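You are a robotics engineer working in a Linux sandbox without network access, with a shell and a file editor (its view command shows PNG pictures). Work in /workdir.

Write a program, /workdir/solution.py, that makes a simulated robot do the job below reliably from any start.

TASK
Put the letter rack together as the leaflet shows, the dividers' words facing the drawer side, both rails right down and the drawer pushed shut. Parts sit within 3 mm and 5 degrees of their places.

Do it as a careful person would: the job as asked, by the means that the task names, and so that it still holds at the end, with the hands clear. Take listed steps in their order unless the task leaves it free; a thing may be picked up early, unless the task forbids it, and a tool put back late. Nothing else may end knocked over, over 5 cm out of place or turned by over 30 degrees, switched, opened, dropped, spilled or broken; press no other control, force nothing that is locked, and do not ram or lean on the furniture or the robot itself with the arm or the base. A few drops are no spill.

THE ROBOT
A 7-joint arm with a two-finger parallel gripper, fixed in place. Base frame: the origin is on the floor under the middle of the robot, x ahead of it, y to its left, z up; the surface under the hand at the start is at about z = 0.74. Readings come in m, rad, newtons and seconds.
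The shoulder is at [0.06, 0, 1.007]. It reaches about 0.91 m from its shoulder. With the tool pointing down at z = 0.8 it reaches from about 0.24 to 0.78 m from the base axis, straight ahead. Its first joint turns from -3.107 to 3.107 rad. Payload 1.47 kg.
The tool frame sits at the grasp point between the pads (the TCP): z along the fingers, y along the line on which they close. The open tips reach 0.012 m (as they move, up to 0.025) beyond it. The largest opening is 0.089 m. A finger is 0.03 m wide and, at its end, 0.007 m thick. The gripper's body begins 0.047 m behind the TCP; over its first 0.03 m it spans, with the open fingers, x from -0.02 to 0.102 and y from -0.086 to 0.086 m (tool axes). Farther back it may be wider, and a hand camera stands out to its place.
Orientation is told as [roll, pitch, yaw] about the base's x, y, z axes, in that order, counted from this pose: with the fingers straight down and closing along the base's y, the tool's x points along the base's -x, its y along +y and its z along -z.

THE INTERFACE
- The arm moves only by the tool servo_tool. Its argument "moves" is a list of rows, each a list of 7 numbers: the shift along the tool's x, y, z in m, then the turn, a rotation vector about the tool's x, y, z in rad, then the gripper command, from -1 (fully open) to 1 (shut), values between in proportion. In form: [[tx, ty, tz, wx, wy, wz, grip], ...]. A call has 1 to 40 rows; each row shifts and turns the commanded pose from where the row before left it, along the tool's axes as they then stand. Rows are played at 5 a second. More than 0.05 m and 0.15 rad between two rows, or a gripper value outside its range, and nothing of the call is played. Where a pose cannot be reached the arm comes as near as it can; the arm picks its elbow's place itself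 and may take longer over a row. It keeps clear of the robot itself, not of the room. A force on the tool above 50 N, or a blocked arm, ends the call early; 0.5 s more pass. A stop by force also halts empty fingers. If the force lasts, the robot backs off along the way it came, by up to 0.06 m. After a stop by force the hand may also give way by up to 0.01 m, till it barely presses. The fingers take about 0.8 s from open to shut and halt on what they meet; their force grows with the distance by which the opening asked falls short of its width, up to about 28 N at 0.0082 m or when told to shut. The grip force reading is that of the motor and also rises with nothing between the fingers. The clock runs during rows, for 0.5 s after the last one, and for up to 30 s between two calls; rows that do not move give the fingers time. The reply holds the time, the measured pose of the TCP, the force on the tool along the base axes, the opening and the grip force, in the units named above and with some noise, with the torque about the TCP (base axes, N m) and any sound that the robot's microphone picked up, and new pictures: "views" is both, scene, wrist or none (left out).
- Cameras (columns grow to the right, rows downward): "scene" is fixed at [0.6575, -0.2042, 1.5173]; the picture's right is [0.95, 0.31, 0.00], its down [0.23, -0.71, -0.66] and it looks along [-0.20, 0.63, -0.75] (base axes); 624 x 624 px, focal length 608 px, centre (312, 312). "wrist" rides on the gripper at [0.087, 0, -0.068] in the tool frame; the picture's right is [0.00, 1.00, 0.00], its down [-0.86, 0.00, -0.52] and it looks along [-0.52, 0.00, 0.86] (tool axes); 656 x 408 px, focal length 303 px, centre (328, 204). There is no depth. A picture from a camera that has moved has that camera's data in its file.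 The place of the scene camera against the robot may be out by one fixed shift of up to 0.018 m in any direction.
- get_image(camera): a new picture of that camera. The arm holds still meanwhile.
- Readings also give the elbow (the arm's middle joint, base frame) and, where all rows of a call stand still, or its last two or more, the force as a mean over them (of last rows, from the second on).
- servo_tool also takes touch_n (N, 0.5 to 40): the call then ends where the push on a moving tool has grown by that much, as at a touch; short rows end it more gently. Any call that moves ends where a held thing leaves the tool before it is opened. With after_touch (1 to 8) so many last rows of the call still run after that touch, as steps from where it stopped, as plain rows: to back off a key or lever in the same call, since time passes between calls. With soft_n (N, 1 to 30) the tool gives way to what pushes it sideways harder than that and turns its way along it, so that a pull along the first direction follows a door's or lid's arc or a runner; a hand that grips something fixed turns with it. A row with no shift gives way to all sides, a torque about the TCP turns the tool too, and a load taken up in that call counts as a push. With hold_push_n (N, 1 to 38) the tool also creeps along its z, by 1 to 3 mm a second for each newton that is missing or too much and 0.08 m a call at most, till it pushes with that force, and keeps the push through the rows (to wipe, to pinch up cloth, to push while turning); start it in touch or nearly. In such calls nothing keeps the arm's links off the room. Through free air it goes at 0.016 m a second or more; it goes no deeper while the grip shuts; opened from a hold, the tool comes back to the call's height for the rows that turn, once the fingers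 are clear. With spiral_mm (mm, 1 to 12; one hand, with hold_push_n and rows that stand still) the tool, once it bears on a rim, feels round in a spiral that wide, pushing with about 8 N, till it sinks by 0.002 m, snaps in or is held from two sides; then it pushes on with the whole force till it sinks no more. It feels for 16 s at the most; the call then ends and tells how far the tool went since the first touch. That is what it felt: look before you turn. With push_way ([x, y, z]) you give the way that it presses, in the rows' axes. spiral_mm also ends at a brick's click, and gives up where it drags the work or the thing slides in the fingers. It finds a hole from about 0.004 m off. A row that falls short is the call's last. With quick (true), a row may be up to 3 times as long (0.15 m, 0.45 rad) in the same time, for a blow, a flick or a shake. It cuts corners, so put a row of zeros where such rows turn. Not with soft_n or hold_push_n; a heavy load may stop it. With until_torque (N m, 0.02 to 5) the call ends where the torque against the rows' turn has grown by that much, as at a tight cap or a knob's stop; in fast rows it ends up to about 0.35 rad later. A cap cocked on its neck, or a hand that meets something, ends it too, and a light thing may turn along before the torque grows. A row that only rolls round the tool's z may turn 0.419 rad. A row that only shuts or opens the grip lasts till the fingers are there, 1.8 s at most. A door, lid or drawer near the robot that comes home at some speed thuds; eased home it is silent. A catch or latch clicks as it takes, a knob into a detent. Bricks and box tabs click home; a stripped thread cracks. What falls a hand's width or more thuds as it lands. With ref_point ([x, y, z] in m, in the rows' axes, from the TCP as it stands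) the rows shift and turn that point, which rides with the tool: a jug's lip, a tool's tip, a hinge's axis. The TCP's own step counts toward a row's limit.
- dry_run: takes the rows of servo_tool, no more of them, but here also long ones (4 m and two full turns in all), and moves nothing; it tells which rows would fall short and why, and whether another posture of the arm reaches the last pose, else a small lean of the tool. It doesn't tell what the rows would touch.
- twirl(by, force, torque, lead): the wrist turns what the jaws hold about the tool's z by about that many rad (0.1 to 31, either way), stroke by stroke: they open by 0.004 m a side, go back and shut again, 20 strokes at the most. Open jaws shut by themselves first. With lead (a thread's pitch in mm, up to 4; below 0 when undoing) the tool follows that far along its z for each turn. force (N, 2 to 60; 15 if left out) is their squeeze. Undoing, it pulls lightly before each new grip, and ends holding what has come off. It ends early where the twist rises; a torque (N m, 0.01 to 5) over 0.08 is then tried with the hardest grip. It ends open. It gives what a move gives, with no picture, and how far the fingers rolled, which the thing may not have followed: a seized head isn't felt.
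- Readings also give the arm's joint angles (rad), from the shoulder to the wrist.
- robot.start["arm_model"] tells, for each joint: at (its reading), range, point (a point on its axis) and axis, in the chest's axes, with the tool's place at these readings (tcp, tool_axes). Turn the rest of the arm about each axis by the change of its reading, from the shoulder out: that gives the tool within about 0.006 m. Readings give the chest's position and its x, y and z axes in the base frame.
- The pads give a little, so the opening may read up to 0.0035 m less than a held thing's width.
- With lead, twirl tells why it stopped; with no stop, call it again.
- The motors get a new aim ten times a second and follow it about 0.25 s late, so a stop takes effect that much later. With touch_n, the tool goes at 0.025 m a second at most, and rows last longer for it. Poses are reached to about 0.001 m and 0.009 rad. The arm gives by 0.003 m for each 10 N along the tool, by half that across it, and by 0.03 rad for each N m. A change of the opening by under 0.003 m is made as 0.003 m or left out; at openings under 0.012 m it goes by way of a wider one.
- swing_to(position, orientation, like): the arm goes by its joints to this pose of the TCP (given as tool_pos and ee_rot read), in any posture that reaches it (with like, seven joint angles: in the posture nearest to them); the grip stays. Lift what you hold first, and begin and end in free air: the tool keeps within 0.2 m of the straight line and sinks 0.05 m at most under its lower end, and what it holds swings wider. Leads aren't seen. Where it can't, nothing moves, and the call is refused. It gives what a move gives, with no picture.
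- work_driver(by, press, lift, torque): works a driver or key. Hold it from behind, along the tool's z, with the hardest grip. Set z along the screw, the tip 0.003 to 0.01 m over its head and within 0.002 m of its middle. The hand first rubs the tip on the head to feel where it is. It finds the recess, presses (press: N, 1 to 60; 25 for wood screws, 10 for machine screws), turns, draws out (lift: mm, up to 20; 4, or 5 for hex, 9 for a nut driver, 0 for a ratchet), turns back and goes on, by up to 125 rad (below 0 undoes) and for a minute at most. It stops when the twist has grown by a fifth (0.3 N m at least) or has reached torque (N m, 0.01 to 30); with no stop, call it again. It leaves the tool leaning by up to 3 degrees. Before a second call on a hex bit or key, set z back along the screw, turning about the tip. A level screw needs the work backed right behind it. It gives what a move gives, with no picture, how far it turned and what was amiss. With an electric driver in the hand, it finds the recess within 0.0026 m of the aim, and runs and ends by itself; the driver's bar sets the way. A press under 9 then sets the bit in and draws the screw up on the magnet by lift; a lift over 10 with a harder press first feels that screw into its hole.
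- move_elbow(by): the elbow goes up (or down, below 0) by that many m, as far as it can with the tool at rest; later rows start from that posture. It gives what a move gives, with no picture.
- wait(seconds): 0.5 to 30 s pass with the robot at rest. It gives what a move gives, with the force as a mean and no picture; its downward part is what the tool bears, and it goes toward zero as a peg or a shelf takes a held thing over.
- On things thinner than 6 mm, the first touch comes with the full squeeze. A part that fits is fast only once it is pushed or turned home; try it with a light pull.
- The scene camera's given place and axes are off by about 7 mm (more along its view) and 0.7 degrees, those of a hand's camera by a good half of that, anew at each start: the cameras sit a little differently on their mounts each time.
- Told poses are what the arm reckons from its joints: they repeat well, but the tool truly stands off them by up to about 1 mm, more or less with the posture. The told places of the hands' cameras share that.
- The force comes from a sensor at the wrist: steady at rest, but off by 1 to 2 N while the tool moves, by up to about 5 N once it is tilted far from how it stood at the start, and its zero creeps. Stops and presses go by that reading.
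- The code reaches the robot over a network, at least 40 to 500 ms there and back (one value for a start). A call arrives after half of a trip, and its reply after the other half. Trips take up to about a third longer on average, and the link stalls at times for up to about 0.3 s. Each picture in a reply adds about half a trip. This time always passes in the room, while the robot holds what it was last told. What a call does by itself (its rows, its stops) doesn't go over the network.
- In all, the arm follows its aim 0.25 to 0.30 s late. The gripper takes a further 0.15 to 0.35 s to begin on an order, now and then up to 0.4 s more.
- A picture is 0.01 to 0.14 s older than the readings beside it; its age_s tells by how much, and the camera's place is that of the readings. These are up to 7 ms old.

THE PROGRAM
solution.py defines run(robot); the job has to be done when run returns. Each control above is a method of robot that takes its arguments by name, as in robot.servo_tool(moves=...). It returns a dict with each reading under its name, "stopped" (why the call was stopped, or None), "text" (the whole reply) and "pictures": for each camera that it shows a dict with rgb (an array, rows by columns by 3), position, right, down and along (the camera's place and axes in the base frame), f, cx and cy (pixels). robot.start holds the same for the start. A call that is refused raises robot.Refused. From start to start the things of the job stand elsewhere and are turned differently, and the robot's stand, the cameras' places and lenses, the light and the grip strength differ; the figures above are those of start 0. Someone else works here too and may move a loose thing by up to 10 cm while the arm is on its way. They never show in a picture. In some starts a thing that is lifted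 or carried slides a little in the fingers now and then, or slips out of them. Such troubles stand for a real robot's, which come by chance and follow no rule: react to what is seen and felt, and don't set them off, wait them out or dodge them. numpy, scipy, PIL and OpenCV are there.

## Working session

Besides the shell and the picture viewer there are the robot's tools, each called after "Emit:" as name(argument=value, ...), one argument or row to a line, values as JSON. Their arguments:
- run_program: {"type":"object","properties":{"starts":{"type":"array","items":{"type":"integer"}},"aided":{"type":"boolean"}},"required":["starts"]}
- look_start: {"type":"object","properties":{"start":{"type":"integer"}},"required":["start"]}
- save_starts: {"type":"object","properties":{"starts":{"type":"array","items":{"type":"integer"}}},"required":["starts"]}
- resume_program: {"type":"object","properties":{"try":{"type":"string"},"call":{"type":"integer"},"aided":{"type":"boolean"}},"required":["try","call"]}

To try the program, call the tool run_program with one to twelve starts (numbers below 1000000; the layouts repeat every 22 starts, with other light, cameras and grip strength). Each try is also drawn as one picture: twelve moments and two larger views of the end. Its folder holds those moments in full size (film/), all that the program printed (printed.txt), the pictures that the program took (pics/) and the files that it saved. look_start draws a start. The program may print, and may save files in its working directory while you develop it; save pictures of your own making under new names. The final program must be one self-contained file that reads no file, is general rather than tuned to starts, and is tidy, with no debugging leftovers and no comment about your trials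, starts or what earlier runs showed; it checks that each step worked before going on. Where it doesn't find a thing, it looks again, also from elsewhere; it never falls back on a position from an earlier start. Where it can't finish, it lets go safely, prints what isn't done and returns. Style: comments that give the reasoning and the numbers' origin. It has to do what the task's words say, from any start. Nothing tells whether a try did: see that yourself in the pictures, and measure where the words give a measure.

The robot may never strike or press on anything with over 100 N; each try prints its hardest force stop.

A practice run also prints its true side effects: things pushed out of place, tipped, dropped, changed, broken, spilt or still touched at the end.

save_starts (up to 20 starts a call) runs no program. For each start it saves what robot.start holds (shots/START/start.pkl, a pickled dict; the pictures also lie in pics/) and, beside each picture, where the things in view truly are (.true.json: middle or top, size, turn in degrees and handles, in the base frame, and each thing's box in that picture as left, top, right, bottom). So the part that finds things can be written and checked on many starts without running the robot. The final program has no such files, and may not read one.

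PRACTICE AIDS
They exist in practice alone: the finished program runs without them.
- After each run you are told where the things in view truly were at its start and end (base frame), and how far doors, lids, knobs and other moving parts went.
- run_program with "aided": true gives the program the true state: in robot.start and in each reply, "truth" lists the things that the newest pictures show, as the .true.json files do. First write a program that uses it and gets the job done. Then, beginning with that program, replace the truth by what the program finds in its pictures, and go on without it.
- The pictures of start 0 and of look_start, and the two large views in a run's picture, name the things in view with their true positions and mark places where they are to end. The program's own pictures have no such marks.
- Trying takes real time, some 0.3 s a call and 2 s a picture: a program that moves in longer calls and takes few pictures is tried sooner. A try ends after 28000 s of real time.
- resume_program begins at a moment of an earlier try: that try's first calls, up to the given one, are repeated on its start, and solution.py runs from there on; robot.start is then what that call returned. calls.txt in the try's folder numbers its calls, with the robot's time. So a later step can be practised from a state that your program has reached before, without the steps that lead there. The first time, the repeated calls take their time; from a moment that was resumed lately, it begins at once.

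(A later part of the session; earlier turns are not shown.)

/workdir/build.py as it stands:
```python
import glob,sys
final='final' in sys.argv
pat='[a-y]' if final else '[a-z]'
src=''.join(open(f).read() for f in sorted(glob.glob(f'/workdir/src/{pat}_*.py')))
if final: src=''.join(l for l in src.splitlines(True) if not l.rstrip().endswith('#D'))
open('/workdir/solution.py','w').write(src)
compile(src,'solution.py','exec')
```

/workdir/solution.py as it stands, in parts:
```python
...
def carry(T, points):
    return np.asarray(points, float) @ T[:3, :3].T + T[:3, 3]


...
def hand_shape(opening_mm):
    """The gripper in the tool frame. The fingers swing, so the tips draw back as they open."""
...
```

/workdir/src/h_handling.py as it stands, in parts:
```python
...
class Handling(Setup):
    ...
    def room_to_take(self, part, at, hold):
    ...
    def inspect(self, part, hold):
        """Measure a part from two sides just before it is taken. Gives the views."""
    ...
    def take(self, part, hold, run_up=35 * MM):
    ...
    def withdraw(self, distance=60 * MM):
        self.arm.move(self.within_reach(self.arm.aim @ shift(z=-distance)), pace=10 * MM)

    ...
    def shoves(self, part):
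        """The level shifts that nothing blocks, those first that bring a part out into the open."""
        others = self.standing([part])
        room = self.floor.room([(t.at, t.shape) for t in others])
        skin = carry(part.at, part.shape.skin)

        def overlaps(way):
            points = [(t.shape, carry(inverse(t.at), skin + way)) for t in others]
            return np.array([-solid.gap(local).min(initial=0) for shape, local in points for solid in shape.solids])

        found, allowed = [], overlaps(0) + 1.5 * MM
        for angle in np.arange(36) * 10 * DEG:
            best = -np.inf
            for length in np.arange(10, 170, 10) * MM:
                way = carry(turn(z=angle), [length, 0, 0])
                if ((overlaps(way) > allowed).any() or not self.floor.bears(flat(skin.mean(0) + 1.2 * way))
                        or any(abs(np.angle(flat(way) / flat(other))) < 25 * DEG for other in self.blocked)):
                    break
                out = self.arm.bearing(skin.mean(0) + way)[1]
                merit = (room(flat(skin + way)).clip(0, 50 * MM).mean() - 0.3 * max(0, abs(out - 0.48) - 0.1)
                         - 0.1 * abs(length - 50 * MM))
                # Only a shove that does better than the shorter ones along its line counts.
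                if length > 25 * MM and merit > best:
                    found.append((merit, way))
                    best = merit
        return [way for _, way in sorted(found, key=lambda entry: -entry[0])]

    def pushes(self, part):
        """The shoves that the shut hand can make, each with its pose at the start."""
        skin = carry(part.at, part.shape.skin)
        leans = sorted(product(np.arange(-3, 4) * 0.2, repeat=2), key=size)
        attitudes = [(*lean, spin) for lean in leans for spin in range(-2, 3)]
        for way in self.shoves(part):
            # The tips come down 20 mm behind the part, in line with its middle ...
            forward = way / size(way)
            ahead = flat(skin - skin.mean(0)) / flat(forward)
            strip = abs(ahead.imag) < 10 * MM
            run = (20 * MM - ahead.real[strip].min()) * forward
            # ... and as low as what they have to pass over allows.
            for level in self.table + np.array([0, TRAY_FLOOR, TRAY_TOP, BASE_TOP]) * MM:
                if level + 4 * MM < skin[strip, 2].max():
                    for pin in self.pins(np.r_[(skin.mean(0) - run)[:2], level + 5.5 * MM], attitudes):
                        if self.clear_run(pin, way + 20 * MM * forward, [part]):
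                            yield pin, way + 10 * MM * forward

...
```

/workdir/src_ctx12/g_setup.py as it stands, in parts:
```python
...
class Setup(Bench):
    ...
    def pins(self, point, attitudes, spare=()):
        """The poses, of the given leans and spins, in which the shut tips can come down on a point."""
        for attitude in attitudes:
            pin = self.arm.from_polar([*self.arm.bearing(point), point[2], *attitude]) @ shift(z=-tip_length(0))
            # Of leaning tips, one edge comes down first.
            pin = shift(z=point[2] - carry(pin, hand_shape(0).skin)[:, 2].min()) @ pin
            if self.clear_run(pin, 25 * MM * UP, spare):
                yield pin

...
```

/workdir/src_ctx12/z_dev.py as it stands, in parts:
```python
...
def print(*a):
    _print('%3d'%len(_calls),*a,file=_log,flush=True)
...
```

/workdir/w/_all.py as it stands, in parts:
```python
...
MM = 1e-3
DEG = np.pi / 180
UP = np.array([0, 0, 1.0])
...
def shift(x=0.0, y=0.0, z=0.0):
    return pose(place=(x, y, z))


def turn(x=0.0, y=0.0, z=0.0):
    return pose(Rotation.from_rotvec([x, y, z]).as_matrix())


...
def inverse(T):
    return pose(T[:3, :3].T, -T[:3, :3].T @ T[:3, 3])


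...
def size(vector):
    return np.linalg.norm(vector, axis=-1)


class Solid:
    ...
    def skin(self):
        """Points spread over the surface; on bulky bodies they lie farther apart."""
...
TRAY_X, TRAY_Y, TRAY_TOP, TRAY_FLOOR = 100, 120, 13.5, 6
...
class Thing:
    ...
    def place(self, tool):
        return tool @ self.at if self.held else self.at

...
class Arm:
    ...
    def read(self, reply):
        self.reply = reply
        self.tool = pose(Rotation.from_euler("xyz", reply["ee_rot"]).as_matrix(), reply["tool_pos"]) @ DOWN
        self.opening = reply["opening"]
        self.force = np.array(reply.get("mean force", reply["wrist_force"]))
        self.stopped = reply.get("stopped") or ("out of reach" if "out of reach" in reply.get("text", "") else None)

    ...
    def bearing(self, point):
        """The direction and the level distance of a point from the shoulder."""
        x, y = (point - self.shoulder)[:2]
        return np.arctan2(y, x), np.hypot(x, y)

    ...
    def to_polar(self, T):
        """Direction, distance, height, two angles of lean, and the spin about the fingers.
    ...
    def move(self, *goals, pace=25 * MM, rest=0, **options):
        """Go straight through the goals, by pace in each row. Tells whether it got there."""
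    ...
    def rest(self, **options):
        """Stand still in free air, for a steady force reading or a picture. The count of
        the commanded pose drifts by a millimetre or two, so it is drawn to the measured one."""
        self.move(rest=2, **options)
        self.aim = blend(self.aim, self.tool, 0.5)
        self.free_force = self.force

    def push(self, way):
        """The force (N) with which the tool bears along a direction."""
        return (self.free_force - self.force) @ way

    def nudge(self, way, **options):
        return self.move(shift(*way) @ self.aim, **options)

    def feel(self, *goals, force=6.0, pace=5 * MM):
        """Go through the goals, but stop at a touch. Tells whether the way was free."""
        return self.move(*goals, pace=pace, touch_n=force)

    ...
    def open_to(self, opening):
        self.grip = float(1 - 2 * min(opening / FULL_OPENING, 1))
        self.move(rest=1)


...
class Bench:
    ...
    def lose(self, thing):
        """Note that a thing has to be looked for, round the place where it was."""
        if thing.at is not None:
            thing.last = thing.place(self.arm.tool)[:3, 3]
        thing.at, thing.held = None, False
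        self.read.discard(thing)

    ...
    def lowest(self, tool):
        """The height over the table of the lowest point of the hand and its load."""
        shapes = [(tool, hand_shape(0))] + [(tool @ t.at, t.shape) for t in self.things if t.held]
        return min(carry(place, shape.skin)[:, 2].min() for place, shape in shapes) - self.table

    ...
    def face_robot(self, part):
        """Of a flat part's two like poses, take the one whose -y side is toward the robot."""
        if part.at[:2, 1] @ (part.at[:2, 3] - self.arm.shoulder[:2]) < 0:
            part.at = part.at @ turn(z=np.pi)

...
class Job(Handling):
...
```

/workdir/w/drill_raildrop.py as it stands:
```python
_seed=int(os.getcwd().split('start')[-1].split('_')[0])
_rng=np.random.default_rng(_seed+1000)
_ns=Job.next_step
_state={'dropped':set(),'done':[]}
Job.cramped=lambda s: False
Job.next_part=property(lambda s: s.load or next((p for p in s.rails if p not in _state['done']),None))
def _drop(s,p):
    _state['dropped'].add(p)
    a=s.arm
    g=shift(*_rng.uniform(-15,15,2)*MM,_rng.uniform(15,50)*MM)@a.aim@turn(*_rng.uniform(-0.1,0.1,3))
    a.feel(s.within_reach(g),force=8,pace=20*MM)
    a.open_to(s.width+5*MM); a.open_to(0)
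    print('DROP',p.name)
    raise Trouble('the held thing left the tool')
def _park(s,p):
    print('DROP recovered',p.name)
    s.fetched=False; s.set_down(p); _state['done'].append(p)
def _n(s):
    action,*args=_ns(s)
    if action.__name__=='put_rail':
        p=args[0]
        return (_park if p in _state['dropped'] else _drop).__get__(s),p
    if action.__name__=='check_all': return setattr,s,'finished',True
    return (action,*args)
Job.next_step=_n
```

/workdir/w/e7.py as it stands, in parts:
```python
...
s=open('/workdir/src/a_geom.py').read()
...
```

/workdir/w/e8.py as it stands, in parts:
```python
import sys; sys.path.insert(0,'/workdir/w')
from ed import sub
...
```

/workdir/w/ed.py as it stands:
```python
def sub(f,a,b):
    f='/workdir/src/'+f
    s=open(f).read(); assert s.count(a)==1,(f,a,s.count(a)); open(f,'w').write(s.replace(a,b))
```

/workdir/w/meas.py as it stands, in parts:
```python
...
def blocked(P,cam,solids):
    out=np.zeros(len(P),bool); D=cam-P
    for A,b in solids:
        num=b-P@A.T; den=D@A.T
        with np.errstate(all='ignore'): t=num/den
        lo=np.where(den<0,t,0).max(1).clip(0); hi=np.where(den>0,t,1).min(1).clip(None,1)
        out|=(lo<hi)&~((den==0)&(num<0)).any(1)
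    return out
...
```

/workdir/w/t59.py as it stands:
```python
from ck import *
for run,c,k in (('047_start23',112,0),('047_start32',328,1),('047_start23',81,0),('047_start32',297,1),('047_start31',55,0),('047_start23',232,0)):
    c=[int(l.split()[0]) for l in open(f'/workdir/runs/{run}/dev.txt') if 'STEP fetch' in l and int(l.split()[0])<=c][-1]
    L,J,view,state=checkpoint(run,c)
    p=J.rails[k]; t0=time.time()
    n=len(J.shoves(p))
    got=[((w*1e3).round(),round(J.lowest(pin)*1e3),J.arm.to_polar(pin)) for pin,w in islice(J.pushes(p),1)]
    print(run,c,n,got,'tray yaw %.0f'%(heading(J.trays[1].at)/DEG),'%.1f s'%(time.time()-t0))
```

Emit:
resume_program(
  try="047_start23",
  call=112,
)

```text
start 23: the program ran to its end; ended at 1126 s after 259 calls; force stops 0; side effects: none; picture: runs/052_start23/film.png
truly, at the start (base frame, m): letter rack base middle [0.683, 0.002, 0.761], turned -141.0 degrees; red divider middle [0.618, 0.302, 0.784], turned -106.0 degrees; yellow divider middle [0.565, 0.317, 0.794], turned -106.0 degrees; green divider middle [0.724, 0.272, 0.804], turned -106.0 degrees; blue divider middle [0.671, 0.287, 0.814], turned -106.0 degrees; notched rail middle [0.676, -0.21, 0.766], turned 1.0 degrees; notched rail middle [0.677, -0.26, 0.766], turned 1.0 degrees; pen cup middle [0.763, -0.334, 0.783], turned -89.0 degrees; stamp drawer middle [0.639, -0.336, 0.759], turned -89.0 degrees; divider tray middle [0.656, 0.291, 0.749], turned -106.0 degrees
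truly, at the end (base frame, m): letter rack base middle [0.606, 0.064, 0.761], turned 178.0 degrees; red divider middle [0.618, 0.302, 0.784], turned -106.0 degrees; yellow divider middle [0.565, 0.317, 0.794], turned -106.0 degrees; green divider middle [0.724, 0.272, 0.804], turned -106.0 degrees; blue divider middle [0.671, 0.287, 0.814], turned -106.0 degrees; notched rail middle [0.673, -0.158, 0.743], turned 2.0 degrees; notched rail middle [0.677, -0.26, 0.766], turned 1.0 degrees; pen cup middle [0.763, -0.334, 0.783], turned -89.0 degrees; stamp drawer middle [0.639, -0.336, 0.759], turned -89.0 degrees; fittings tray middle [0.692, -0.28, 0.749], turned -89.0 degrees; leaflet middle [0.948, -0.03, 0.873], turned -94.0 degrees
```

Emit:
resume_program(
  try="047_start32",
  call=328,
)

```text
start 32: the program ran to its end; ended at 1553 s after 241 calls; force stops 0; side effects: none; picture: runs/053_start32/film.png
truly, at the start (base frame, m): letter rack base middle [0.559, 0.403, 0.761], turned 137.0 degrees; red divider middle [0.326, 0.562, 0.784], turned -41.0 degrees; yellow divider middle [0.289, 0.52, 0.794], turned -41.0 degrees; green divider middle [0.398, 0.645, 0.804], turned -41.0 degrees; blue divider middle [0.362, 0.603, 0.814], turned -41.0 degrees; notched rail middle [0.684, 0.233, 0.766], turned 57.0 degrees; notched rail middle [0.726, 0.206, 0.766], turned 57.0 degrees; pen cup middle [0.835, 0.237, 0.783], turned -33.0 degrees; stamp drawer middle [0.768, 0.132, 0.759], turned -33.0 degrees
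truly, at the end (base frame, m): letter rack base middle [0.32, 0.359, 0.761], turned 169.0 degrees; red divider middle [0.326, 0.562, 0.784], turned -41.0 degrees; yellow divider middle [0.289, 0.52, 0.794], turned -41.0 degrees; blue divider middle [0.362, 0.603, 0.814], turned -41.0 degrees; notched rail middle [0.626, 0.236, 0.743], turned 58.0 degrees; notched rail middle [0.51, 0.102, 0.76], turned 0.0 degrees; pen cup middle [0.836, 0.236, 0.783], turned -33.0 degrees; stamp drawer middle [0.608, 0.003, 0.753], turned -40.0 degrees; fittings tray middle [0.751, 0.207, 0.749], turned -33.0 degrees
```

```bash
cd /workdir && rm w/drill.py; for r in 052_start23 053_start32; do echo == $r; grep "resumed\|STEP fetch\|Mishap\|set up\|set down at\|push\|DROP\|found\|Not done\|Error\|FINI" runs/$r/dev.txt | cut -c1-150 | head -40; done
```

```text
== 052_start23
  0 resumed /workdir/runs/047_start23/check_292.9_4468.pkl 292.9 [-0.218 -0.357 -0.211  0.079 -0.029 -0.032]
  0 STEP fetch first rail t 292.9
  0   push out [-88.633  15.628   0.   ] 5.499999999999949 [-0.233  0.71   0.784 -0.407 -0.595  1.987]
 11   pushed [-86.883  16.328  -3.635] None [0.13 0.1  0.32]
 11 Mishap: the hand could not get at the first rail
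 24   found first rail [43.754 -8.741 -1.472] 4.153972687978902 91.36251972575829
 35 STEP fetch first rail t 404.9
 35   push out [-88.633  15.628   0.   ] 5.499999999999949 [-0.233  0.711  0.784 -0.407 -0.595  1.988]
 46   pushed [-86.687  14.842  -4.135] None [0.24 0.3  0.22]
 46 Mishap: the hand could not get at the first rail
 59   found first rail [42.836 -7.538 -0.756] 4.2766543143057945 93.1426302250178
 70 STEP fetch first rail t 518.4
 70   push out [-93.969  34.202   0.   ] 11.499999999999954 [-0.254  0.71   0.79  -0.407 -0.595  1.987]
 81   pushed [-94.098  33.824  -4.435] None [ 0.06 -0.05 -0.14]
 81 Mishap: the hand could not get at the first rail
 94   found first rail [ 46.514 -17.346  -2.866] 3.497492182128137 90.28562956785838
105 STEP fetch first rail t 618.8
105   push out [-93.969  34.202   0.   ] 11.499999999999954 [-0.254  0.71   0.79  -0.407 -0.595  1.987]
116   pushed [-93.551  34.11   -4.435] None [0.11 0.24 0.14]
116 Mishap: the hand could not get at the first rail
129   found first rail [ 46.5   -17.353  -1.717] 4.110100286835672 90.27358785493307
140 STEP fetch first rail t 718.9
140   push out [-88.633  15.628   0.   ] 5.499999999999949 [-0.233  0.711  0.784 -0.407 -0.595  1.987]
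151   pushed [-86.458  16.23   -3.235] None [ 0.11 -0.06 -0.12]
151 Mishap: the hand could not get at the first rail
164   found first rail [43.053 -8.292 -0.981] 4.024335513119426 90.95468127296067
175 STEP fetch first rail t 833.6
175   push out [-88.633  15.628   0.   ] 5.499999999999949 [-0.233  0.711  0.784 -0.407 -0.595  1.988]
186   pushed [-86.752  15.68   -3.935] None [0.37 0.03 0.01]
186 Mishap: the hand could not get at the first rail
199   found first rail [42.942 -7.658 -1.3  ] 4.447653651134864 93.23725895436947
210 STEP fetch first rail t 947.2
210   push out [-88.633  15.628   0.   ] 5.499999999999949 [-0.233  0.71   0.784 -0.407 -0.595  1.987]
221   pushed [-86.87   15.459  -4.435] None [-0.09  0.05 -0.09]
221 Mishap: the hand could not get at the first rail
234   found first rail [43.636 -8.037 -2.349] 3.4820226332978876 90.21606418441581
245 STEP fetch first rail t 1060.2
245   push out [-88.633  15.628   0.   ] 5.499999999999949 [-0.233  0.711  0.784 -0.407 -0.595  1.988]
256   pushed [-86.649  16.129  -4.335] None [ 0.13 -0.02  0.03]
256 Mishap: the hand could not get at the first rail
== 053_start32
  0 resumed /workdir/runs/047_start32/check_752.6_1912.pkl 752.6 [-0.049  0.244  0.144 -0.112  0.172  0.08 ]
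  0 STEP fetch second rail t 752.6
  0   push out [-44.995 -53.623   0.   ] 5.499999999999949 [ 0.472  0.696  0.774 -0.604 -0.188 -1.02 ]
  7   pushed [-10.284 -12.982  -5.095] None [1.02 1.31 2.54]
  7 Mishap: the hand could not get at the second rail
 20   found second rail [ 2.689  3.237 -0.318] 3.7748469685222608 91.88211440636282
 31 STEP fetch second rail t 855.1
 31   push out [20.521 56.382  0.   ] 5.499999999999949 [ 0.295  0.55   0.783 -0.61  -0.385  1.976]
 40   pushed [20.337 56.975 -3.447] None [ 0.12 -0.12 -0.18]
 40 Mishap: the hand could not get at the second rail
 53   found second rail [-10.747 -28.706  -0.925] 3.221071581947621 91.11416520807848
 64 STEP fetch second rail t 961.1
 64   push out [20.521 56.382  0.   ] 5.499999999999949 [ 0.295  0.55   0.783 -0.61  -0.385  1.976]
 73   pushed [19.249 55.565 -4.247] None [-0.15 -0.04  0.01]
 73 Mishap: the hand could not get at the second rail
 86   found second rail [ -9.6   -27.931  -1.269] 3.4357034907320783 90.61656090461945
 97 STEP fetch second rail t 1067.5
 97   push out [20.521 56.382  0.   ] 5.499999999999949 [ 0.295  0.551  0.783 -0.61  -0.385  1.976]
106   pushed [20.077 55.688 -4.947] None [-0.01 -0.08 -0.19]
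106 Mishap: the hand could not get at the second rail
119   found second rail [-10.632 -28.124  -0.83 ] 2.878901157622793 90.68142038034162
130 STEP fetch second rail t 1173.4
130   push out [20.521 56.382  0.   ] 5.499999999999949 [ 0.296  0.55   0.783 -0.61  -0.385  1.976]
139   pushed [20.796 56.653 -4.047] None [ 0.07  0.23 -0.09]
139 Mishap: the hand could not get at the second rail
152   found second rail [-10.38  -28.836  -0.952] 3.19041693838229 90.51738061486195
163 STEP fetch second rail t 1279.8
163   push out [20.521 56.382  0.   ] 5.499999999999949 [ 0.295  0.55   0.783 -0.61  -0.385  1.976]
172   pushed [19.631 57.11  -3.147] None [ 0.1  -0.05  0.09]
172 Mishap: the hand could not get at the second rail
185   found second rail [-10.436 -28.969  -1.891] 2.6594556182069073 90.58399695034119
196 STEP fetch second rail t 1385.5
196   push out [20.521 56.382  0.   ] 5.499999999999949 [ 0.296  0.55   0.783 -0.61  -0.385  1.976]
205   pushed [21.507 56.736 -4.247] None [ 0.12  0.12 -0.15]
205 Mishap: the hand could not get at the second rail
218   found second rail [-10.529 -29.199  -0.982] 3.1872107211351475 90.38411955761788
229 STEP fetch second rail t 1491.7
229   push out [20.521 56.382  0.   ] 5.499999999999949 [ 0.295  0.55   0.783 -0.61  -0.385  1.976]
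238   pushed [20.251 57.221 -4.147] None [ 0.02 -0.33  0.16]
238 Mishap: the hand could not get at the second rail
```

```bash
cd /workdir && ls w/drill.py 2>&1; grep -n "def push_out" -A24 src/h_handling.py; grep -n "blocked" src/*.py | cut -c1-170
```

```text
ls: cannot access 'w/drill.py': No such file or directory
258:    def push_out(self, part):
259-        """Where no hold can be had, push a part along with the shut fingers."""
260-        arm = self.arm
261-        for pin, way in islice(self.pushes(part), 1):
262-            print("  push out", way / MM, self.lowest(pin) / MM, arm.to_polar(pin)) #D
263-            arm.open_to(0)
264-            self.travel(shift(z=25 * MM) @ pin)
265-            arm.rest()
266-            if not arm.feel(shift(z=-4 * MM) @ pin, force=3, pace=2 * MM):
267-                arm.nudge(1.5 * MM * UP)
268-            # A loose part slides at a few tenths of a newton. If it catches on a tray, that
269-            # comes along at 3 N, so the force is read after every 20 mm.
270-            count = int(np.ceil(size(way) / (20 * MM)))
271-            if not all(arm.feel(shift(*way / count) @ arm.aim, force=5) and arm.push(way / size(way)) < 1.5
272-                       for _ in range(count)):
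273-                self.blocked.append(way)
274-            print("  pushed", (arm.tool - pin)[:3, 3] / MM, arm.stopped, arm.force - arm.free_force) #D
275-            part.at = shift(*(arm.tool - pin)[:2, 3] / 2) @ part.at
276-
277-    def set_down(self, part):
278-        """Stand the load on the table, where it comes level and can be measured afresh."""
279-        arm, hold = self.arm, Hold(inverse(part.at), self.width)
280-        places = (self.resting_place(part, hold, stage, rest, {}) for stage, rest in part.rests)
281-        at = next((place for place in places if place is not None), self.refuge)
282-        self.failed.append(at @ hold.pose)
src/h_handling.py:19:        self.blocked = []                     # the ways in which a fallen part could not be pushed
src/h_handling.py:128:        self.width, self.refuge, self.blocked = hold.width, part.at, []
src/h_handling.py:229:                        or any(abs(np.angle(flat(way) / flat(other))) < 25 * DEG for other in self.blocked)):
src/h_handling.py:273:                self.blocked.append(way)
```

```bash
cd /workdir && cat > w/e9.py <<'EOF'
import sys; sys.path.insert(0,'/workdir/w')
from ed import sub
sub('h_handling.py','''        self.blocked = []                     # the ways in which a fallen part could not be pushed
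''','''        self.pushed = []                      # where fallen parts lay when they were pushed, and which way
''')
sub('h_handling.py','''self.width, self.refuge, self.blocked = hold.width, part.at, []''','''self.width, self.refuge = hold.width, part.at''')
sub('h_handling.py','''        found, allowed = [], overlaps(0) + 1.5 * MM
''','''        # A push that has left the part where it lay is not tried again.
        futile = [way for place, way in self.pushed if size(place - part.at[:3, 3]) < 25 * MM]
        found, allowed = [], overlaps(0) + 1.5 * MM
''')
sub('h_handling.py','''< 25 * DEG for other in self.blocked)):''','''< 25 * DEG for other in futile)):''')
sub('h_handling.py','''            arm.rest()
            if not arm.feel(shift(z=-4 * MM) @ pin, force=3, pace=2 * MM):
                arm.nudge(1.5 * MM * UP)
''','''            arm.rest()
            # A flat board is only 6 mm high, so to get behind one the tips feel for the table.
            depth = 12 * MM if self.lowest(pin) < TRAY_FLOOR * MM else 4 * MM
            if not arm.feel(shift(z=-depth) @ pin, force=3, pace=1 * MM):
                arm.nudge(2 * MM * UP)
''')
sub('h_handling.py','''            if not all(arm.feel(shift(*way / count) @ arm.aim, force=5) and arm.push(way / size(way)) < 1.5
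                       for _ in range(count)):
                self.blocked.append(way)
''','''            for _ in range(count):
                if not arm.feel(shift(*way / count) @ arm.aim, force=5) or arm.push(way / size(way)) > 1.5:
                    break
            self.pushed.append((part.at[:3, 3], way))
''')
sub('h_handling.py','''                if level + 4 * MM < skin[strip, 2].max():''','''                if level + 3 * MM < np.percentile(skin[strip, 2], 75):''')
EOF
python w/e9.py && python build.py && cat > w/drill.py <<'EOF'
_ns=Job.next_step; _done=set()
Job.cramped=lambda s: False
def _lean(s,p):
    _done.add(p); s.face_robot(p)
    hold=max(p.grasps,key=lambda h:s.room_to_take(p,p.at,h)-1e-4*abs(s.arm.to_polar(p.at@h.pose)[5]))
    s.inspect(p,hold); s.take(p,hold)
    at=p.place(s.arm.tool); sign=1 if (len(_done)%2 or s.arm.bearing(at[:3,3])[1]>0.64) else -1
    s.arm.move(shift(z=0.7*MM)@at@turn(x=sign*7*DEG)@inverse(p.at),pace=3*MM)
    print('LEANED',p.name,s.arm.stopped,s.arm.force)
    s.arm.open_to(22*MM); p.at,p.held=p.place(s.arm.tool),False; s.arm.move(rest=5); s.withdraw(); s.lose(p)
def _n(s):
    action,*args=_ns(s)
    if action.__name__=='fetch' and args[0] in s.dividers and args[0] not in _done: return _lean.__get__(s),args[0]
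    if action.__name__=='fetch' and args[0] in s.rails: return setattr,s,'finished',True
    return (action,*args)
Job.next_step=_n
EOF
sed -i 's/^Job.cramped=.*//' w/drill.py; python -c "import ast;ast.parse(open('/workdir/w/drill.py').read())"
```

```text
(no output)
```

Emit:
run_program(
  starts=[138,141],
)

```text
start 138: the program ran to its end; ended at 585 s after 257 calls; force stops 0; side effects: none; picture: runs/054_start138/film.png
truly, at the start (base frame, m): letter rack base middle [0.479, 0.394, 0.761], turned -123.0 degrees; red divider middle [0.298, 0.574, 0.784], turned -60.0 degrees; yellow divider middle [0.251, 0.547, 0.794], turned -60.0 degrees; green divider middle [0.393, 0.63, 0.804], turned -60.0 degrees; blue divider middle [0.346, 0.602, 0.814], turned -60.0 degrees; notched rail middle [0.677, 0.281, 0.766], turned 31.0 degrees; notched rail middle [0.703, 0.238, 0.766], turned 31.0 degrees; pen cup middle [0.814, 0.217, 0.783], turned -59.0 degrees; stamp drawer middle [0.708, 0.153, 0.759], turned -59.0 degrees; divider tray middle [0.333, 0.595, 0.749], turned -60.0 degrees
truly, at the end (base frame, m): letter rack base middle [0.483, 0.361, 0.761], turned -116.0 degrees; red divider middle [0.458, 0.411, 0.807], turned -116.0 degrees; yellow divider middle [0.484, 0.398, 0.817], turned -116.0 degrees; green divider middle [0.511, 0.385, 0.827], turned -116.0 degrees; blue divider middle [0.538, 0.372, 0.837], turned -116.0 degrees; notched rail middle [0.677, 0.281, 0.766], turned 31.0 degrees; notched rail middle [0.703, 0.238, 0.766], turned 31.0 degrees; pen cup middle [0.814, 0.217, 0.783], turned -59.0 degrees; stamp drawer middle [0.708, 0.153, 0.759], turned -59.0 degrees; divider tray middle [0.321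, 0.577, 0.749], turned -59.0 degrees; leaflet middle [0.73, 0.581, 0.873], turned -45.0 degrees; fittings tray middle [0.726, 0.228, 0.749], turned -59.0 degrees

start 141: the program ran to its end; ended at 679 s after 305 calls; force stops 0; side effects: none; picture: runs/054_start141/film.png
truly, at the start (base frame, m): letter rack base middle [0.684, 0.033, 0.761], turned 180.0 degrees; red divider middle [0.616, 0.255, 0.784], turned -86.0 degrees; yellow divider middle [0.561, 0.251, 0.794], turned -86.0 degrees; green divider middle [0.725, 0.262, 0.804], turned -86.0 degrees; blue divider middle [0.67, 0.258, 0.814], turned -86.0 degrees; notched rail middle [0.658, -0.225, 0.766], turned 6.0 degrees; notched rail middle [0.664, -0.275, 0.766], turned 6.0 degrees; pen cup middle [0.756, -0.34, 0.783], turned -84.0 degrees; stamp drawer middle [0.633, -0.353, 0.759], turned -84.0 degrees; fittings tray middle [0.681, -0.293, 0.749], turned -84.0 degrees
truly, at the end (base frame, m): letter rack base middle [0.606, -0.055, 0.761], turned -155.0 degrees; red divider middle [0.619, 0.0, 0.807], turned -155.0 degrees; yellow divider middle [0.631, -0.028, 0.817], turned -155.0 degrees; green divider middle [0.643, -0.054, 0.827], turned -155.0 degrees; blue divider middle [0.656, -0.082, 0.837], turned -155.0 degrees; notched rail middle [0.658, -0.225, 0.766], turned 6.0 degrees; notched rail middle [0.664, -0.275, 0.766], turned 6.0 degrees; pen cup middle [0.756, -0.34, 0.783], turned -84.0 degrees; stamp drawer middle [0.633, -0.353, 0.759], turned -84.0 degrees; divider tray middle [0.635, 0.25, 0.749], turned -86.0 degrees; leaflet middle [0.938, 0.051, 0.873], turned -86.0 degrees; fittings tray middle [0.681, -0.293, 0.749], turned -84.0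 degrees
```

```bash
cd /workdir && mv w/drill.py w/drill_lean.py; cp w/final_v1.py solution.py; for r in runs/054_*; do echo == $r; grep "STEP fetch\|STEP shift\|LEANED\|Mishap\|set up\|took\|room\|found\|Not done\|Error\|FINI\|CHECK\|words" $r/dev.txt | cut -c1-150 | head -50; done
```

```text
== runs/054_start138
 40   took blue divider: opening 5.9 [-0.15 -0.21  0.21] [-1.047  0.59   1.532  0.312  0.145 -0.067]
 41 LEANED blue divider None [0.1 1.  1.7]
 54   found blue divider [0.834 0.18  0.693] 7.972165550435784 9.628486248344338
 54 STEP fetch blue divider t 119.7
 54   room 5.0 [ 1.145  0.649  0.879 -0.095 -0.138  0.956]
 61   words 0.406 seen 1.00 side -1.0
 64   took blue divider: opening 5.9 [-0.21 -0.11  0.31] [ 0.592 -0.29   0.455 -0.     0.115  0.016]
 79   CHECK blue divider 0.94 [ 0.212 -0.142  0.61  -0.168 -0.093  0.393]
 79 STEP shift_tray [-0.011 -0.021  0.   ] t 197.7
 89   took yellow divider: opening 5.9 [ 0.14 -0.02  0.18] [-0.469 -0.629  0.27   0.115  0.152 -0.03 ]
109   took green divider: opening 5.9 [-0.05 -0.16  0.06] [-0.104 -0.934  0.418  0.079 -0.033  0.06 ]
110 LEANED green divider None [1.1 1.2 0.2]
123   found green divider [ 2.203  0.041 -0.202] 7.704505980446474 9.716822596473785
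123 STEP fetch green divider t 271.0
123   room 4.2 [ 1.103  0.677  0.859 -0.09  -0.144  1.013]
131   words 0.290 seen 1.00 side -1.0
134   took green divider: opening 5.9 [-0.05 -0.39  0.42] [-0.175 -0.481  0.205  0.115 -0.115  0.016]
151   CHECK green divider 0.94 [ 0.673  0.275  0.354 -0.003 -0.312 -0.15 ]
161   took yellow divider: opening 5.9 [ 0.16 -0.35  0.52] [-0.344 -0.017 -0.077  0.19   0.216 -0.419]
162 LEANED yellow divider None [0.7 0.3 0.3]
176   found yellow divider [ 2.206 -0.025 -0.934] 8.22306930917438 9.752807311271214
176 STEP fetch yellow divider t 388.2
176   room 4.2 [ 1.259  0.545  0.84  -0.112 -0.128  0.858]
184   words 0.333 seen 1.00 side -1.0
187   took yellow divider: opening 5.9 [-0.22 -0.52  0.69] [ 0.257 -0.059  0.448  0.115 -0.172 -0.047]
202   CHECK yellow divider 0.87 [ 0.065 -0.062  0.663  0.054 -0.152  0.321]
212   took red divider: opening 5.9 [-0.26 -0.41  0.45] [ 0.31   0.296  0.121  0.13  -0.162 -0.106]
213 LEANED red divider None [-1.3 -1.6  0.9]
227   found red divider [-0.894 -1.631 -0.615] 7.838923647766172 9.579593257902006
227 STEP fetch red divider t 513.2
227   room 3.8 [1.173 0.609 0.82  0.098 0.135 0.944]
235   words 0.313 seen 1.00 side -1.0
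238   took red divider: opening 5.9 [-0.27 -0.36  0.61] [ 0.519  0.017  0.327 -0.    -0.115 -0.104]
257   CHECK red divider 0.93 [-0.527  0.409 -0.212  0.226  0.145 -0.242]
257 real 498 cpu 70 sim 585 FINISHED
== runs/054_start141
 41   took blue divider: opening 5.9 [ 0.21  0.4  -0.04] [-1.488  0.177  0.364  0.091 -0.026  0.139]
 42 LEANED blue divider None [ 0.4  0.3 -0.3]
 55   found blue divider [ 0.897 -0.823 -0.248] 8.161109427123113 9.721925630896934
 55 STEP fetch blue divider t 124.9
 55   room 5.0 [ 0.409  0.642  0.881 -0.058 -0.159  1.228]
 62   words 0.405 seen 1.00 side -1.0
 65   took blue divider: opening 5.9 [ 0.15  0.47 -0.19] [ 0.476 -0.403  0.915  0.     0.057 -0.129]
 84   CHECK blue divider 0.89 [-0.324 -0.196  0.327  0.037  0.38  -0.036]
 84 STEP shift_tray [-0.024 -0.01   0.   ] t 205.2
 94   took yellow divider: opening 5.9 [ 0.14  0.17 -0.35] [ 0.522 -0.673  0.845 -0.022  0.027  0.019]
114   found red divider [-1.431 33.463  0.488] 6.760019114042559 0.05008684081360768
135   took green divider: opening 5.9 [ 0.12  0.1  -0.26] [-0.298 -0.305  0.495 -0.007 -0.288  0.302]
136 LEANED green divider None [ 0.4 -0.5  1.8]
149   found green divider [ 1.38  -0.432  0.561] 8.172738060078787 9.782190091788024
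160 STEP fetch green divider t 366.9
160   room 4.0 [ 0.386  0.676  0.862 -0.055 -0.164  1.254]
168   words 0.271 seen 1.00 side -1.0
171   took green divider: opening 5.9 [ 0.11  0.12 -0.22] [ 0.247 -0.013  0.932  0.     0.    -0.105]
187   CHECK green divider 0.92 [ 0.404 -0.017  0.382  0.072  0.306 -0.091]
197   took yellow divider: opening 5.9 [ 0.24  0.28 -0.21] [-0.046  0.074  0.086  0.22   0.199  0.314]
198 LEANED yellow divider None [ 2.  -0.3 -0.3]
212   found yellow divider [ 1.428 -0.487 -0.568] 8.359722627613309 9.684494991163143
212 STEP fetch yellow divider t 472.1
212   room 3.8 [ 0.479  0.524  0.841 -0.069 -0.154  1.163]
220   words 0.301 seen 1.00 side -1.0
223   took yellow divider: opening 5.9 [-0.05 -0.07 -0.45] [ 0.078 -0.32   0.133  0.    -0.115  0.055]
242   CHECK yellow divider 0.92 [0.065 0.719 0.331 0.103 0.146 0.133]
252   took red divider: opening 5.9 [ 0.49 -0.12 -0.2 ] [ 0.226 -0.114  0.078  0.042  0.094  0.152]
253 LEANED red divider None [-1.2 -0.1  0. ]
267   found red divider [-0.972 -0.228 -0.87 ] 7.618102425271722 9.665804191651956
278 STEP fetch red divider t 617.7
278   room 4.0 [0.427 0.6   0.821 0.055 0.156 1.214]
286   words 0.288 seen 1.00 side -1.0
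289   took red divider: opening 5.9 [ 0.79 -0.25 -0.43] [0.564 0.074 0.319 0.115 0.115 0.088]
305   CHECK red divider 0.92 [ 0.371  0.314  0.123  0.098 -0.084  0.021]
305 real 573 cpu 96 sim 679 FINISHED
```

```bash
cd /workdir && python build.py && cp w/drill_raildrop.py w/drill.py && sed -i "s/_state={'dropped':set(),'done':\[\]}/_state={'dropped':set(),'done':[]}\n_wk=Job.work\ndef _wk2(s):\n    _state['dropped'].update(s.rails); _state['done'].append(s.rails[_seed==23]); _wk(s)\nJob.work=_wk2\nMOST_MISHAPS=5/" w/drill.py
```

```text
(no output)
```

Emit:
resume_program(
  try="047_start23",
  call=112,
)

```text
start 23: the program ran to its end; ended at 785 s after 138 calls; force stops 0; side effects: none; picture: runs/055_start23/film.png
truly, at the start (base frame, m): letter rack base middle [0.683, 0.002, 0.761], turned -141.0 degrees; red divider middle [0.618, 0.302, 0.784], turned -106.0 degrees; yellow divider middle [0.565, 0.317, 0.794], turned -106.0 degrees; green divider middle [0.724, 0.272, 0.804], turned -106.0 degrees; blue divider middle [0.671, 0.287, 0.814], turned -106.0 degrees; notched rail middle [0.676, -0.21, 0.766], turned 1.0 degrees; notched rail middle [0.677, -0.26, 0.766], turned 1.0 degrees; pen cup middle [0.763, -0.334, 0.783], turned -89.0 degrees; stamp drawer middle [0.639, -0.336, 0.759], turned -89.0 degrees; divider tray middle [0.656, 0.291, 0.749], turned -106.0 degrees
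truly, at the end (base frame, m): letter rack base middle [0.606, 0.064, 0.761], turned 178.0 degrees; red divider middle [0.618, 0.302, 0.784], turned -106.0 degrees; yellow divider middle [0.565, 0.317, 0.794], turned -106.0 degrees; green divider middle [0.724, 0.272, 0.804], turned -106.0 degrees; blue divider middle [0.671, 0.287, 0.814], turned -106.0 degrees; notched rail middle [0.693, -0.162, 0.743], turned 1.0 degrees; notched rail middle [0.676, -0.262, 0.766], turned 1.0 degrees; pen cup middle [0.763, -0.335, 0.783], turned -89.0 degrees; stamp drawer middle [0.639, -0.338, 0.759], turned -89.0 degrees; divider tray middle [0.656, 0.291, 0.749], turned -106.0 degrees
```

```bash
cd /workdir && rm w/drill.py; cp w/final_v1.py solution.py; for r in runs/055_start23; do echo == $r; grep "resumed\|STEP fetch\|Mishap\|set up\|set down at\|push\|DROP\|found\|Not done\|Error\|FINI" $r/dev.txt | cut -c1-150 | head -40; done
```

```text
== runs/055_start23
  0 resumed /workdir/runs/052_start23/check_292.9_4467.pkl 292.9 [-0.218 -0.357 -0.211  0.079 -0.029 -0.032]
  0 STEP fetch first rail t 292.9
  0   push out [-88.633  15.628   0.   ] 5.499999999999949 [-0.233  0.71   0.784 -0.407 -0.595  1.987]
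 12   pushed [-86.983  13.328  -8.435] None [ 0.3  -0.04 -0.4 ]
 12 Mishap: the hand could not get at the first rail
 25   found first rail [43.747 -6.521 -1.768] 3.8573959060711482 92.40049498431026
 36 STEP fetch first rail t 413.8
 36   push out [39.392  6.946  0.   ] 5.499999999999949 [-0.299  0.549  0.774 -0.605 -0.185 -1.025]
 46   pushed [38.782  7.771 -2.546] None [-0.2  -0.04 -0.18]
 46 Mishap: the hand could not get at the first rail
 59   found first rail [ 2.802 -3.688 -1.345] 3.9751733379715937 90.9900487995438
 70 STEP fetch first rail t 530.5
 70 Mishap: the hand could not get at the first rail
 82   found first rail [-0.292 -3.625  1.211] 7.271358667196637 89.06542700874901
103   found first rail [ 1.677  1.566 -7.152] 4.3028185421143395 91.1588053347373
103 STEP fetch first rail t 638.3
103   push out [-25.712 -30.642   0.   ] 5.499999999999949 [-0.174  0.681  0.769  0.     0.     0.   ]
111   pushed [-12.364 -14.179  -2.397] None [0.92 1.93 0.56]
111 Mishap: the hand could not get at the first rail
124   found first rail [4.149 3.816 0.475] 4.777993275136949 93.67121801631531
135 STEP fetch first rail t 751.2
135 Mishap: the hand could not get at the first rail
138 Not done: not seen in place: blue divider, green divider, yellow divider, red divider, first rail, second rail, drawer, pen cup
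```

```bash
cd /workdir && cat > w/e10.py <<'EOF'
import sys; sys.path.insert(0,'/workdir/w')
from ed import sub
sub('g_setup.py','''        for attitude in attitudes:
            pin =''','''        tips = hand_shape(0).skin[hand_shape(0).skin[:, 2] > 0]
        for attitude in attitudes:
            pin =''')
sub('g_setup.py','''carry(pin, hand_shape(0).skin)[:, 2].min()) @ pin''','''carry(pin, tips)[:, 2].min()) @ pin''')
sub('h_handling.py','''            # A flat board is only 6 mm high, so to get behind one the tips feel for the table.
            depth = 12 * MM if self.lowest(pin) < TRAY_FLOOR * MM else 4 * MM
            if not arm.feel(shift(z=-depth) @ pin, force=3, pace=1 * MM):
''','''            if not arm.feel(shift(z=-4 * MM) @ pin, force=3, pace=1 * MM):
''')
EOF
python w/e10.py && python build.py && cd w && sed -i "s/,('047_start31',55,0)//" t59.py && timeout 400 python t59.py; cd ..; cp w/final_v1.py solution.py
```

```text
047_start23 112 91 [(array([-170.,    0.,    0.]), 5, array([-0.224,  0.715,  0.771,  0.   , -0.2  , -0.   ]))] tray yaw -89 29.8 s
047_start32 328 75 [(array([-45., -54.,   0.]), 5, array([ 0.472,  0.696,  0.774, -0.604, -0.188, -1.02 ]))] tray yaw -33 39.7 s
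047_start23 81 117 [(array([-58.,  69.,   0.]), 19, array([-0.316,  0.683,  0.782,  0.   ,  0.   , -1.   ]))] tray yaw -89 4.0 s
047_start32 297 109 [(array([-79.,  14.,   0.]), 19, array([ 0.351,  0.667,  0.783,  0.   ,  0.   , -2.   ]))] tray yaw -33 3.6 s
047_start23 212 93 [(array([-170.,    0.,    0.]), 5, array([-0.224,  0.716,  0.771, -0.   , -0.2  ,  0.   ]))] tray yaw -89 33.9 s
```

```bash
cd /workdir && python build.py && cp w/drill_raildrop.py w/drill.py && sed -i "s/_state={'dropped':set(),'done':\[\]}/_state={'dropped':set(),'done':[]}\n_wk=Job.work\ndef _wk2(s):\n    _state['dropped'].update(s.rails); _state['done'].append(s.rails[_seed==23]); _wk(s)\nJob.work=_wk2\nMOST_MISHAPS=4/" w/drill.py
```

```text
(no output)
```

Emit:
resume_program(
  try="047_start23",
  call=112,
)

```text
start 23: the program ran to its end; ended at 649 s after 136 calls; force stops 0; side effects: none; picture: runs/056_start23/film.png
truly, at the start (base frame, m): letter rack base middle [0.683, 0.002, 0.761], turned -141.0 degrees; red divider middle [0.618, 0.302, 0.784], turned -106.0 degrees; yellow divider middle [0.565, 0.317, 0.794], turned -106.0 degrees; green divider middle [0.724, 0.272, 0.804], turned -106.0 degrees; blue divider middle [0.671, 0.287, 0.814], turned -106.0 degrees; notched rail middle [0.676, -0.21, 0.766], turned 1.0 degrees; notched rail middle [0.677, -0.26, 0.766], turned 1.0 degrees; pen cup middle [0.763, -0.334, 0.783], turned -89.0 degrees; stamp drawer middle [0.639, -0.336, 0.759], turned -89.0 degrees; divider tray middle [0.656, 0.291, 0.749], turned -106.0 degrees
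truly, at the end (base frame, m): letter rack base middle [0.606, 0.064, 0.761], turned 178.0 degrees; red divider middle [0.618, 0.302, 0.784], turned -106.0 degrees; yellow divider middle [0.565, 0.317, 0.794], turned -106.0 degrees; green divider middle [0.724, 0.272, 0.804], turned -106.0 degrees; blue divider middle [0.671, 0.287, 0.814], turned -106.0 degrees; notched rail middle [0.471, -0.128, 0.76], turned 0.0 degrees; notched rail middle [0.677, -0.26, 0.766], turned 1.0 degrees; pen cup middle [0.763, -0.334, 0.783], turned -89.0 degrees; stamp drawer middle [0.639, -0.336, 0.759], turned -89.0 degrees; divider tray middle [0.656, 0.291, 0.749], turned -106.0 degrees
```

```bash
cd /workdir && rm w/drill.py; python build.py final; python w/unused.py; awk 'length>120{print FNR": "length}' solution.py; for r in runs/056_start23; do echo == $r; grep "resumed\|STEP fetch\|Mishap\|set up\|set down at\|push\|DROP\|found\|Not done\|Error\|FINI" $r/dev.txt | cut -c1-150 | head -40; done; diff w/final_v1.py solution.py
```

```text
== runs/056_start23
  0 resumed /workdir/runs/055_start23/check_292.9_4467.pkl 292.9 [-0.218 -0.357 -0.211  0.079 -0.029 -0.032]
  0 STEP fetch first rail t 292.9
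  0   push out [-170.    0.    0.] 5.499999999999949 [-0.224  0.715  0.771  0.    -0.2   -0.   ]
 15   pushed [-168.735   -1.361   -4.694] None [0.63 0.61 2.37]
 15 Mishap: the hand could not get at the first rail
 28   found first rail [-84.665  18.012  -1.175] 4.4505755428659866 93.52701853280485
 39 STEP fetch first rail t 420.2
 39   set up: stage 1 width 40 [ -6.285 -24.366  19.243] [-0.306  0.465  0.768  0.09  -0.766  0.117]
 50   set down at [ 0.468 -0.147  0.807] 89.99999999999999 [-0.296  0.455  0.813 -0.075  0.779  0.096]
 70 STEP fetch first rail t 500.6
 70   set up: stage 0 width 6 [-18.335   0.     38.509] [-0.259  0.43   0.828 -0.731 -0.034  1.63 ]
 81   set down at [ 0.471 -0.128  0.739] 0.0 [-0.327  0.417  0.778  0.527 -0.657  0.676]
103 STEP fetch first rail t 577.2
114 DROP recovered first rail
114   set down at [ 0.471 -0.128  0.739] 0.0 [-0.301  0.431  0.788 -0.     0.001  0.301]
136 real 271 cpu 53 sim 649 FINISHED
1075c1075,1076
< TOPPLED = 6 * DEG                             # a standing divider has up to 3 degrees of play
---
> TOPPLED = 6 * DEG                             # a standing divider has up to 3 degrees of play ...
> GROOVE_LEAN = 10 * DEG                        # ... but after a jolt it leans so far on its groove's rim
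1464c1465,1466
<         return tilt(divider.at) < TOPPLED and abs((divider.at[2, 3] - self.table) / MM - TRAY_FLOOR - 1) < 3.5
---
>         height = (divider.at[2, 3] - self.table) / MM
>         return tilt(divider.at) < GROOVE_LEAN + 2 * DEG and abs(height - TRAY_FLOOR - 1) < 3.5
1641a1644
>         tips = hand_shape(0).skin[hand_shape(0).skin[:, 2] > 0]
1645c1648
<             pin = shift(z=point[2] - carry(pin, hand_shape(0).skin)[:, 2].min()) @ pin
---
>             pin = shift(z=point[2] - carry(pin, tips)[:, 2].min()) @ pin
1683c1686
<         self.blocked = []                     # the ways in which a fallen part could not be pushed
---
>         self.pushed = []                      # where fallen parts lay when they were pushed, and which way
1791c1794
<         self.width, self.refuge, self.blocked = hold.width, part.at, []
---
>         self.width, self.refuge = hold.width, part.at
1883a1887,1888
>         # A push that has left the part where it lay is not tried again.
>         futile = [way for place, way in self.pushed if size(place - part.at[:3, 3]) < 25 * MM]
1885a1891
>             best = -np.inf
1889c1895
<                         or any(abs(np.angle(flat(way) / flat(other))) < 25 * DEG for other in self.blocked)):
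---
>                         or any(abs(np.angle(flat(way) / flat(other))) < 25 * DEG for other in futile)):
1894c1900,1903
<                 found += [(merit, way)] * int(length > 25 * MM)
---
>                 # Only a shove that does better than the shorter ones along its line counts.
>                 if length > 25 * MM and merit > best:
>                     found.append((merit, way))
>                     best = merit
1902c1911
<         for way in self.shoves(part)[:60:2]:
---
>         for way in self.shoves(part):
1910c1919
<                 if level + 4 * MM < skin[strip, 2].max():
---
>                 if level + 3 * MM < np.percentile(skin[strip, 2], 75):
1922,1923c1931,1932
<             if not arm.feel(shift(z=-4 * MM) @ pin, force=3, pace=2 * MM):
<                 arm.nudge(1.5 * MM * UP)
---
>             if not arm.feel(shift(z=-4 * MM) @ pin, force=3, pace=1 * MM):
>                 arm.nudge(2 * MM * UP)
1927,1929c1936,1939
<             if not all(arm.feel(shift(*way / count) @ arm.aim, force=5) and arm.push(way / size(way)) < 1.5
<                        for _ in range(count)):
<                 self.blocked.append(way)
---
>             for _ in range(count):
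>                 if not arm.feel(shift(*way / count) @ arm.aim, force=5) or arm.push(way / size(way)) > 1.5:
>                     break
>             self.pushed.append((part.at[:3, 3], way))
2086c2096,2098
<         hold = self.choose(part, part.at) if tilt(part.at) < 15 * DEG else None
---
>         leans = part in self.waiting and tilt(part.at) > TOPPLED
>         stance = levelled(part.at, part.at[2, 3]) if leans else part.at
>         hold = self.choose(part, stance) if tilt(stance) < 15 * DEG else None
2091a2104,2107
>         if leans:
>             # The upright hand reaches farther. It opens wide enough for the top, and stands it up as it shuts.
>             self.arm.open_to(hold.width + APPROACH + 2 * part.shape.skin[:, 2].max() * np.sin(GROOVE_LEAN))
>             part.at = levelled(part.at, part.at[2, 3])
2136a2153
>         starts = [start @ turn(x=side * GROOVE_LEAN) for start in ROUND_ABOUT for side in (0, 1, -1)]
2138c2155
<             if self.measure(divider, views, UPRIGHT, 0.72) < 0.58:
---
>             if self.measure(divider, views, UPRIGHT, 0.72, starts) < 0.58:
```

```bash
cd /workdir && cp solution.py w/final_v2.py && grep -n -i "trial\|\bruns\b\|earlier\|debug\|#D\|open(\|pickle\|truth\|\bstarts\b.*#\|#.*\bstarts\b" solution.py | cut -c1-170
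```

```text
1078:# An edge fit finds a thing from 2 or 3 mm off; these starts widen that to 10 mm or 4 degrees.
2217:        # Its back end starts 4 mm off the opening, in the middle of its 1 mm of play in height.
```

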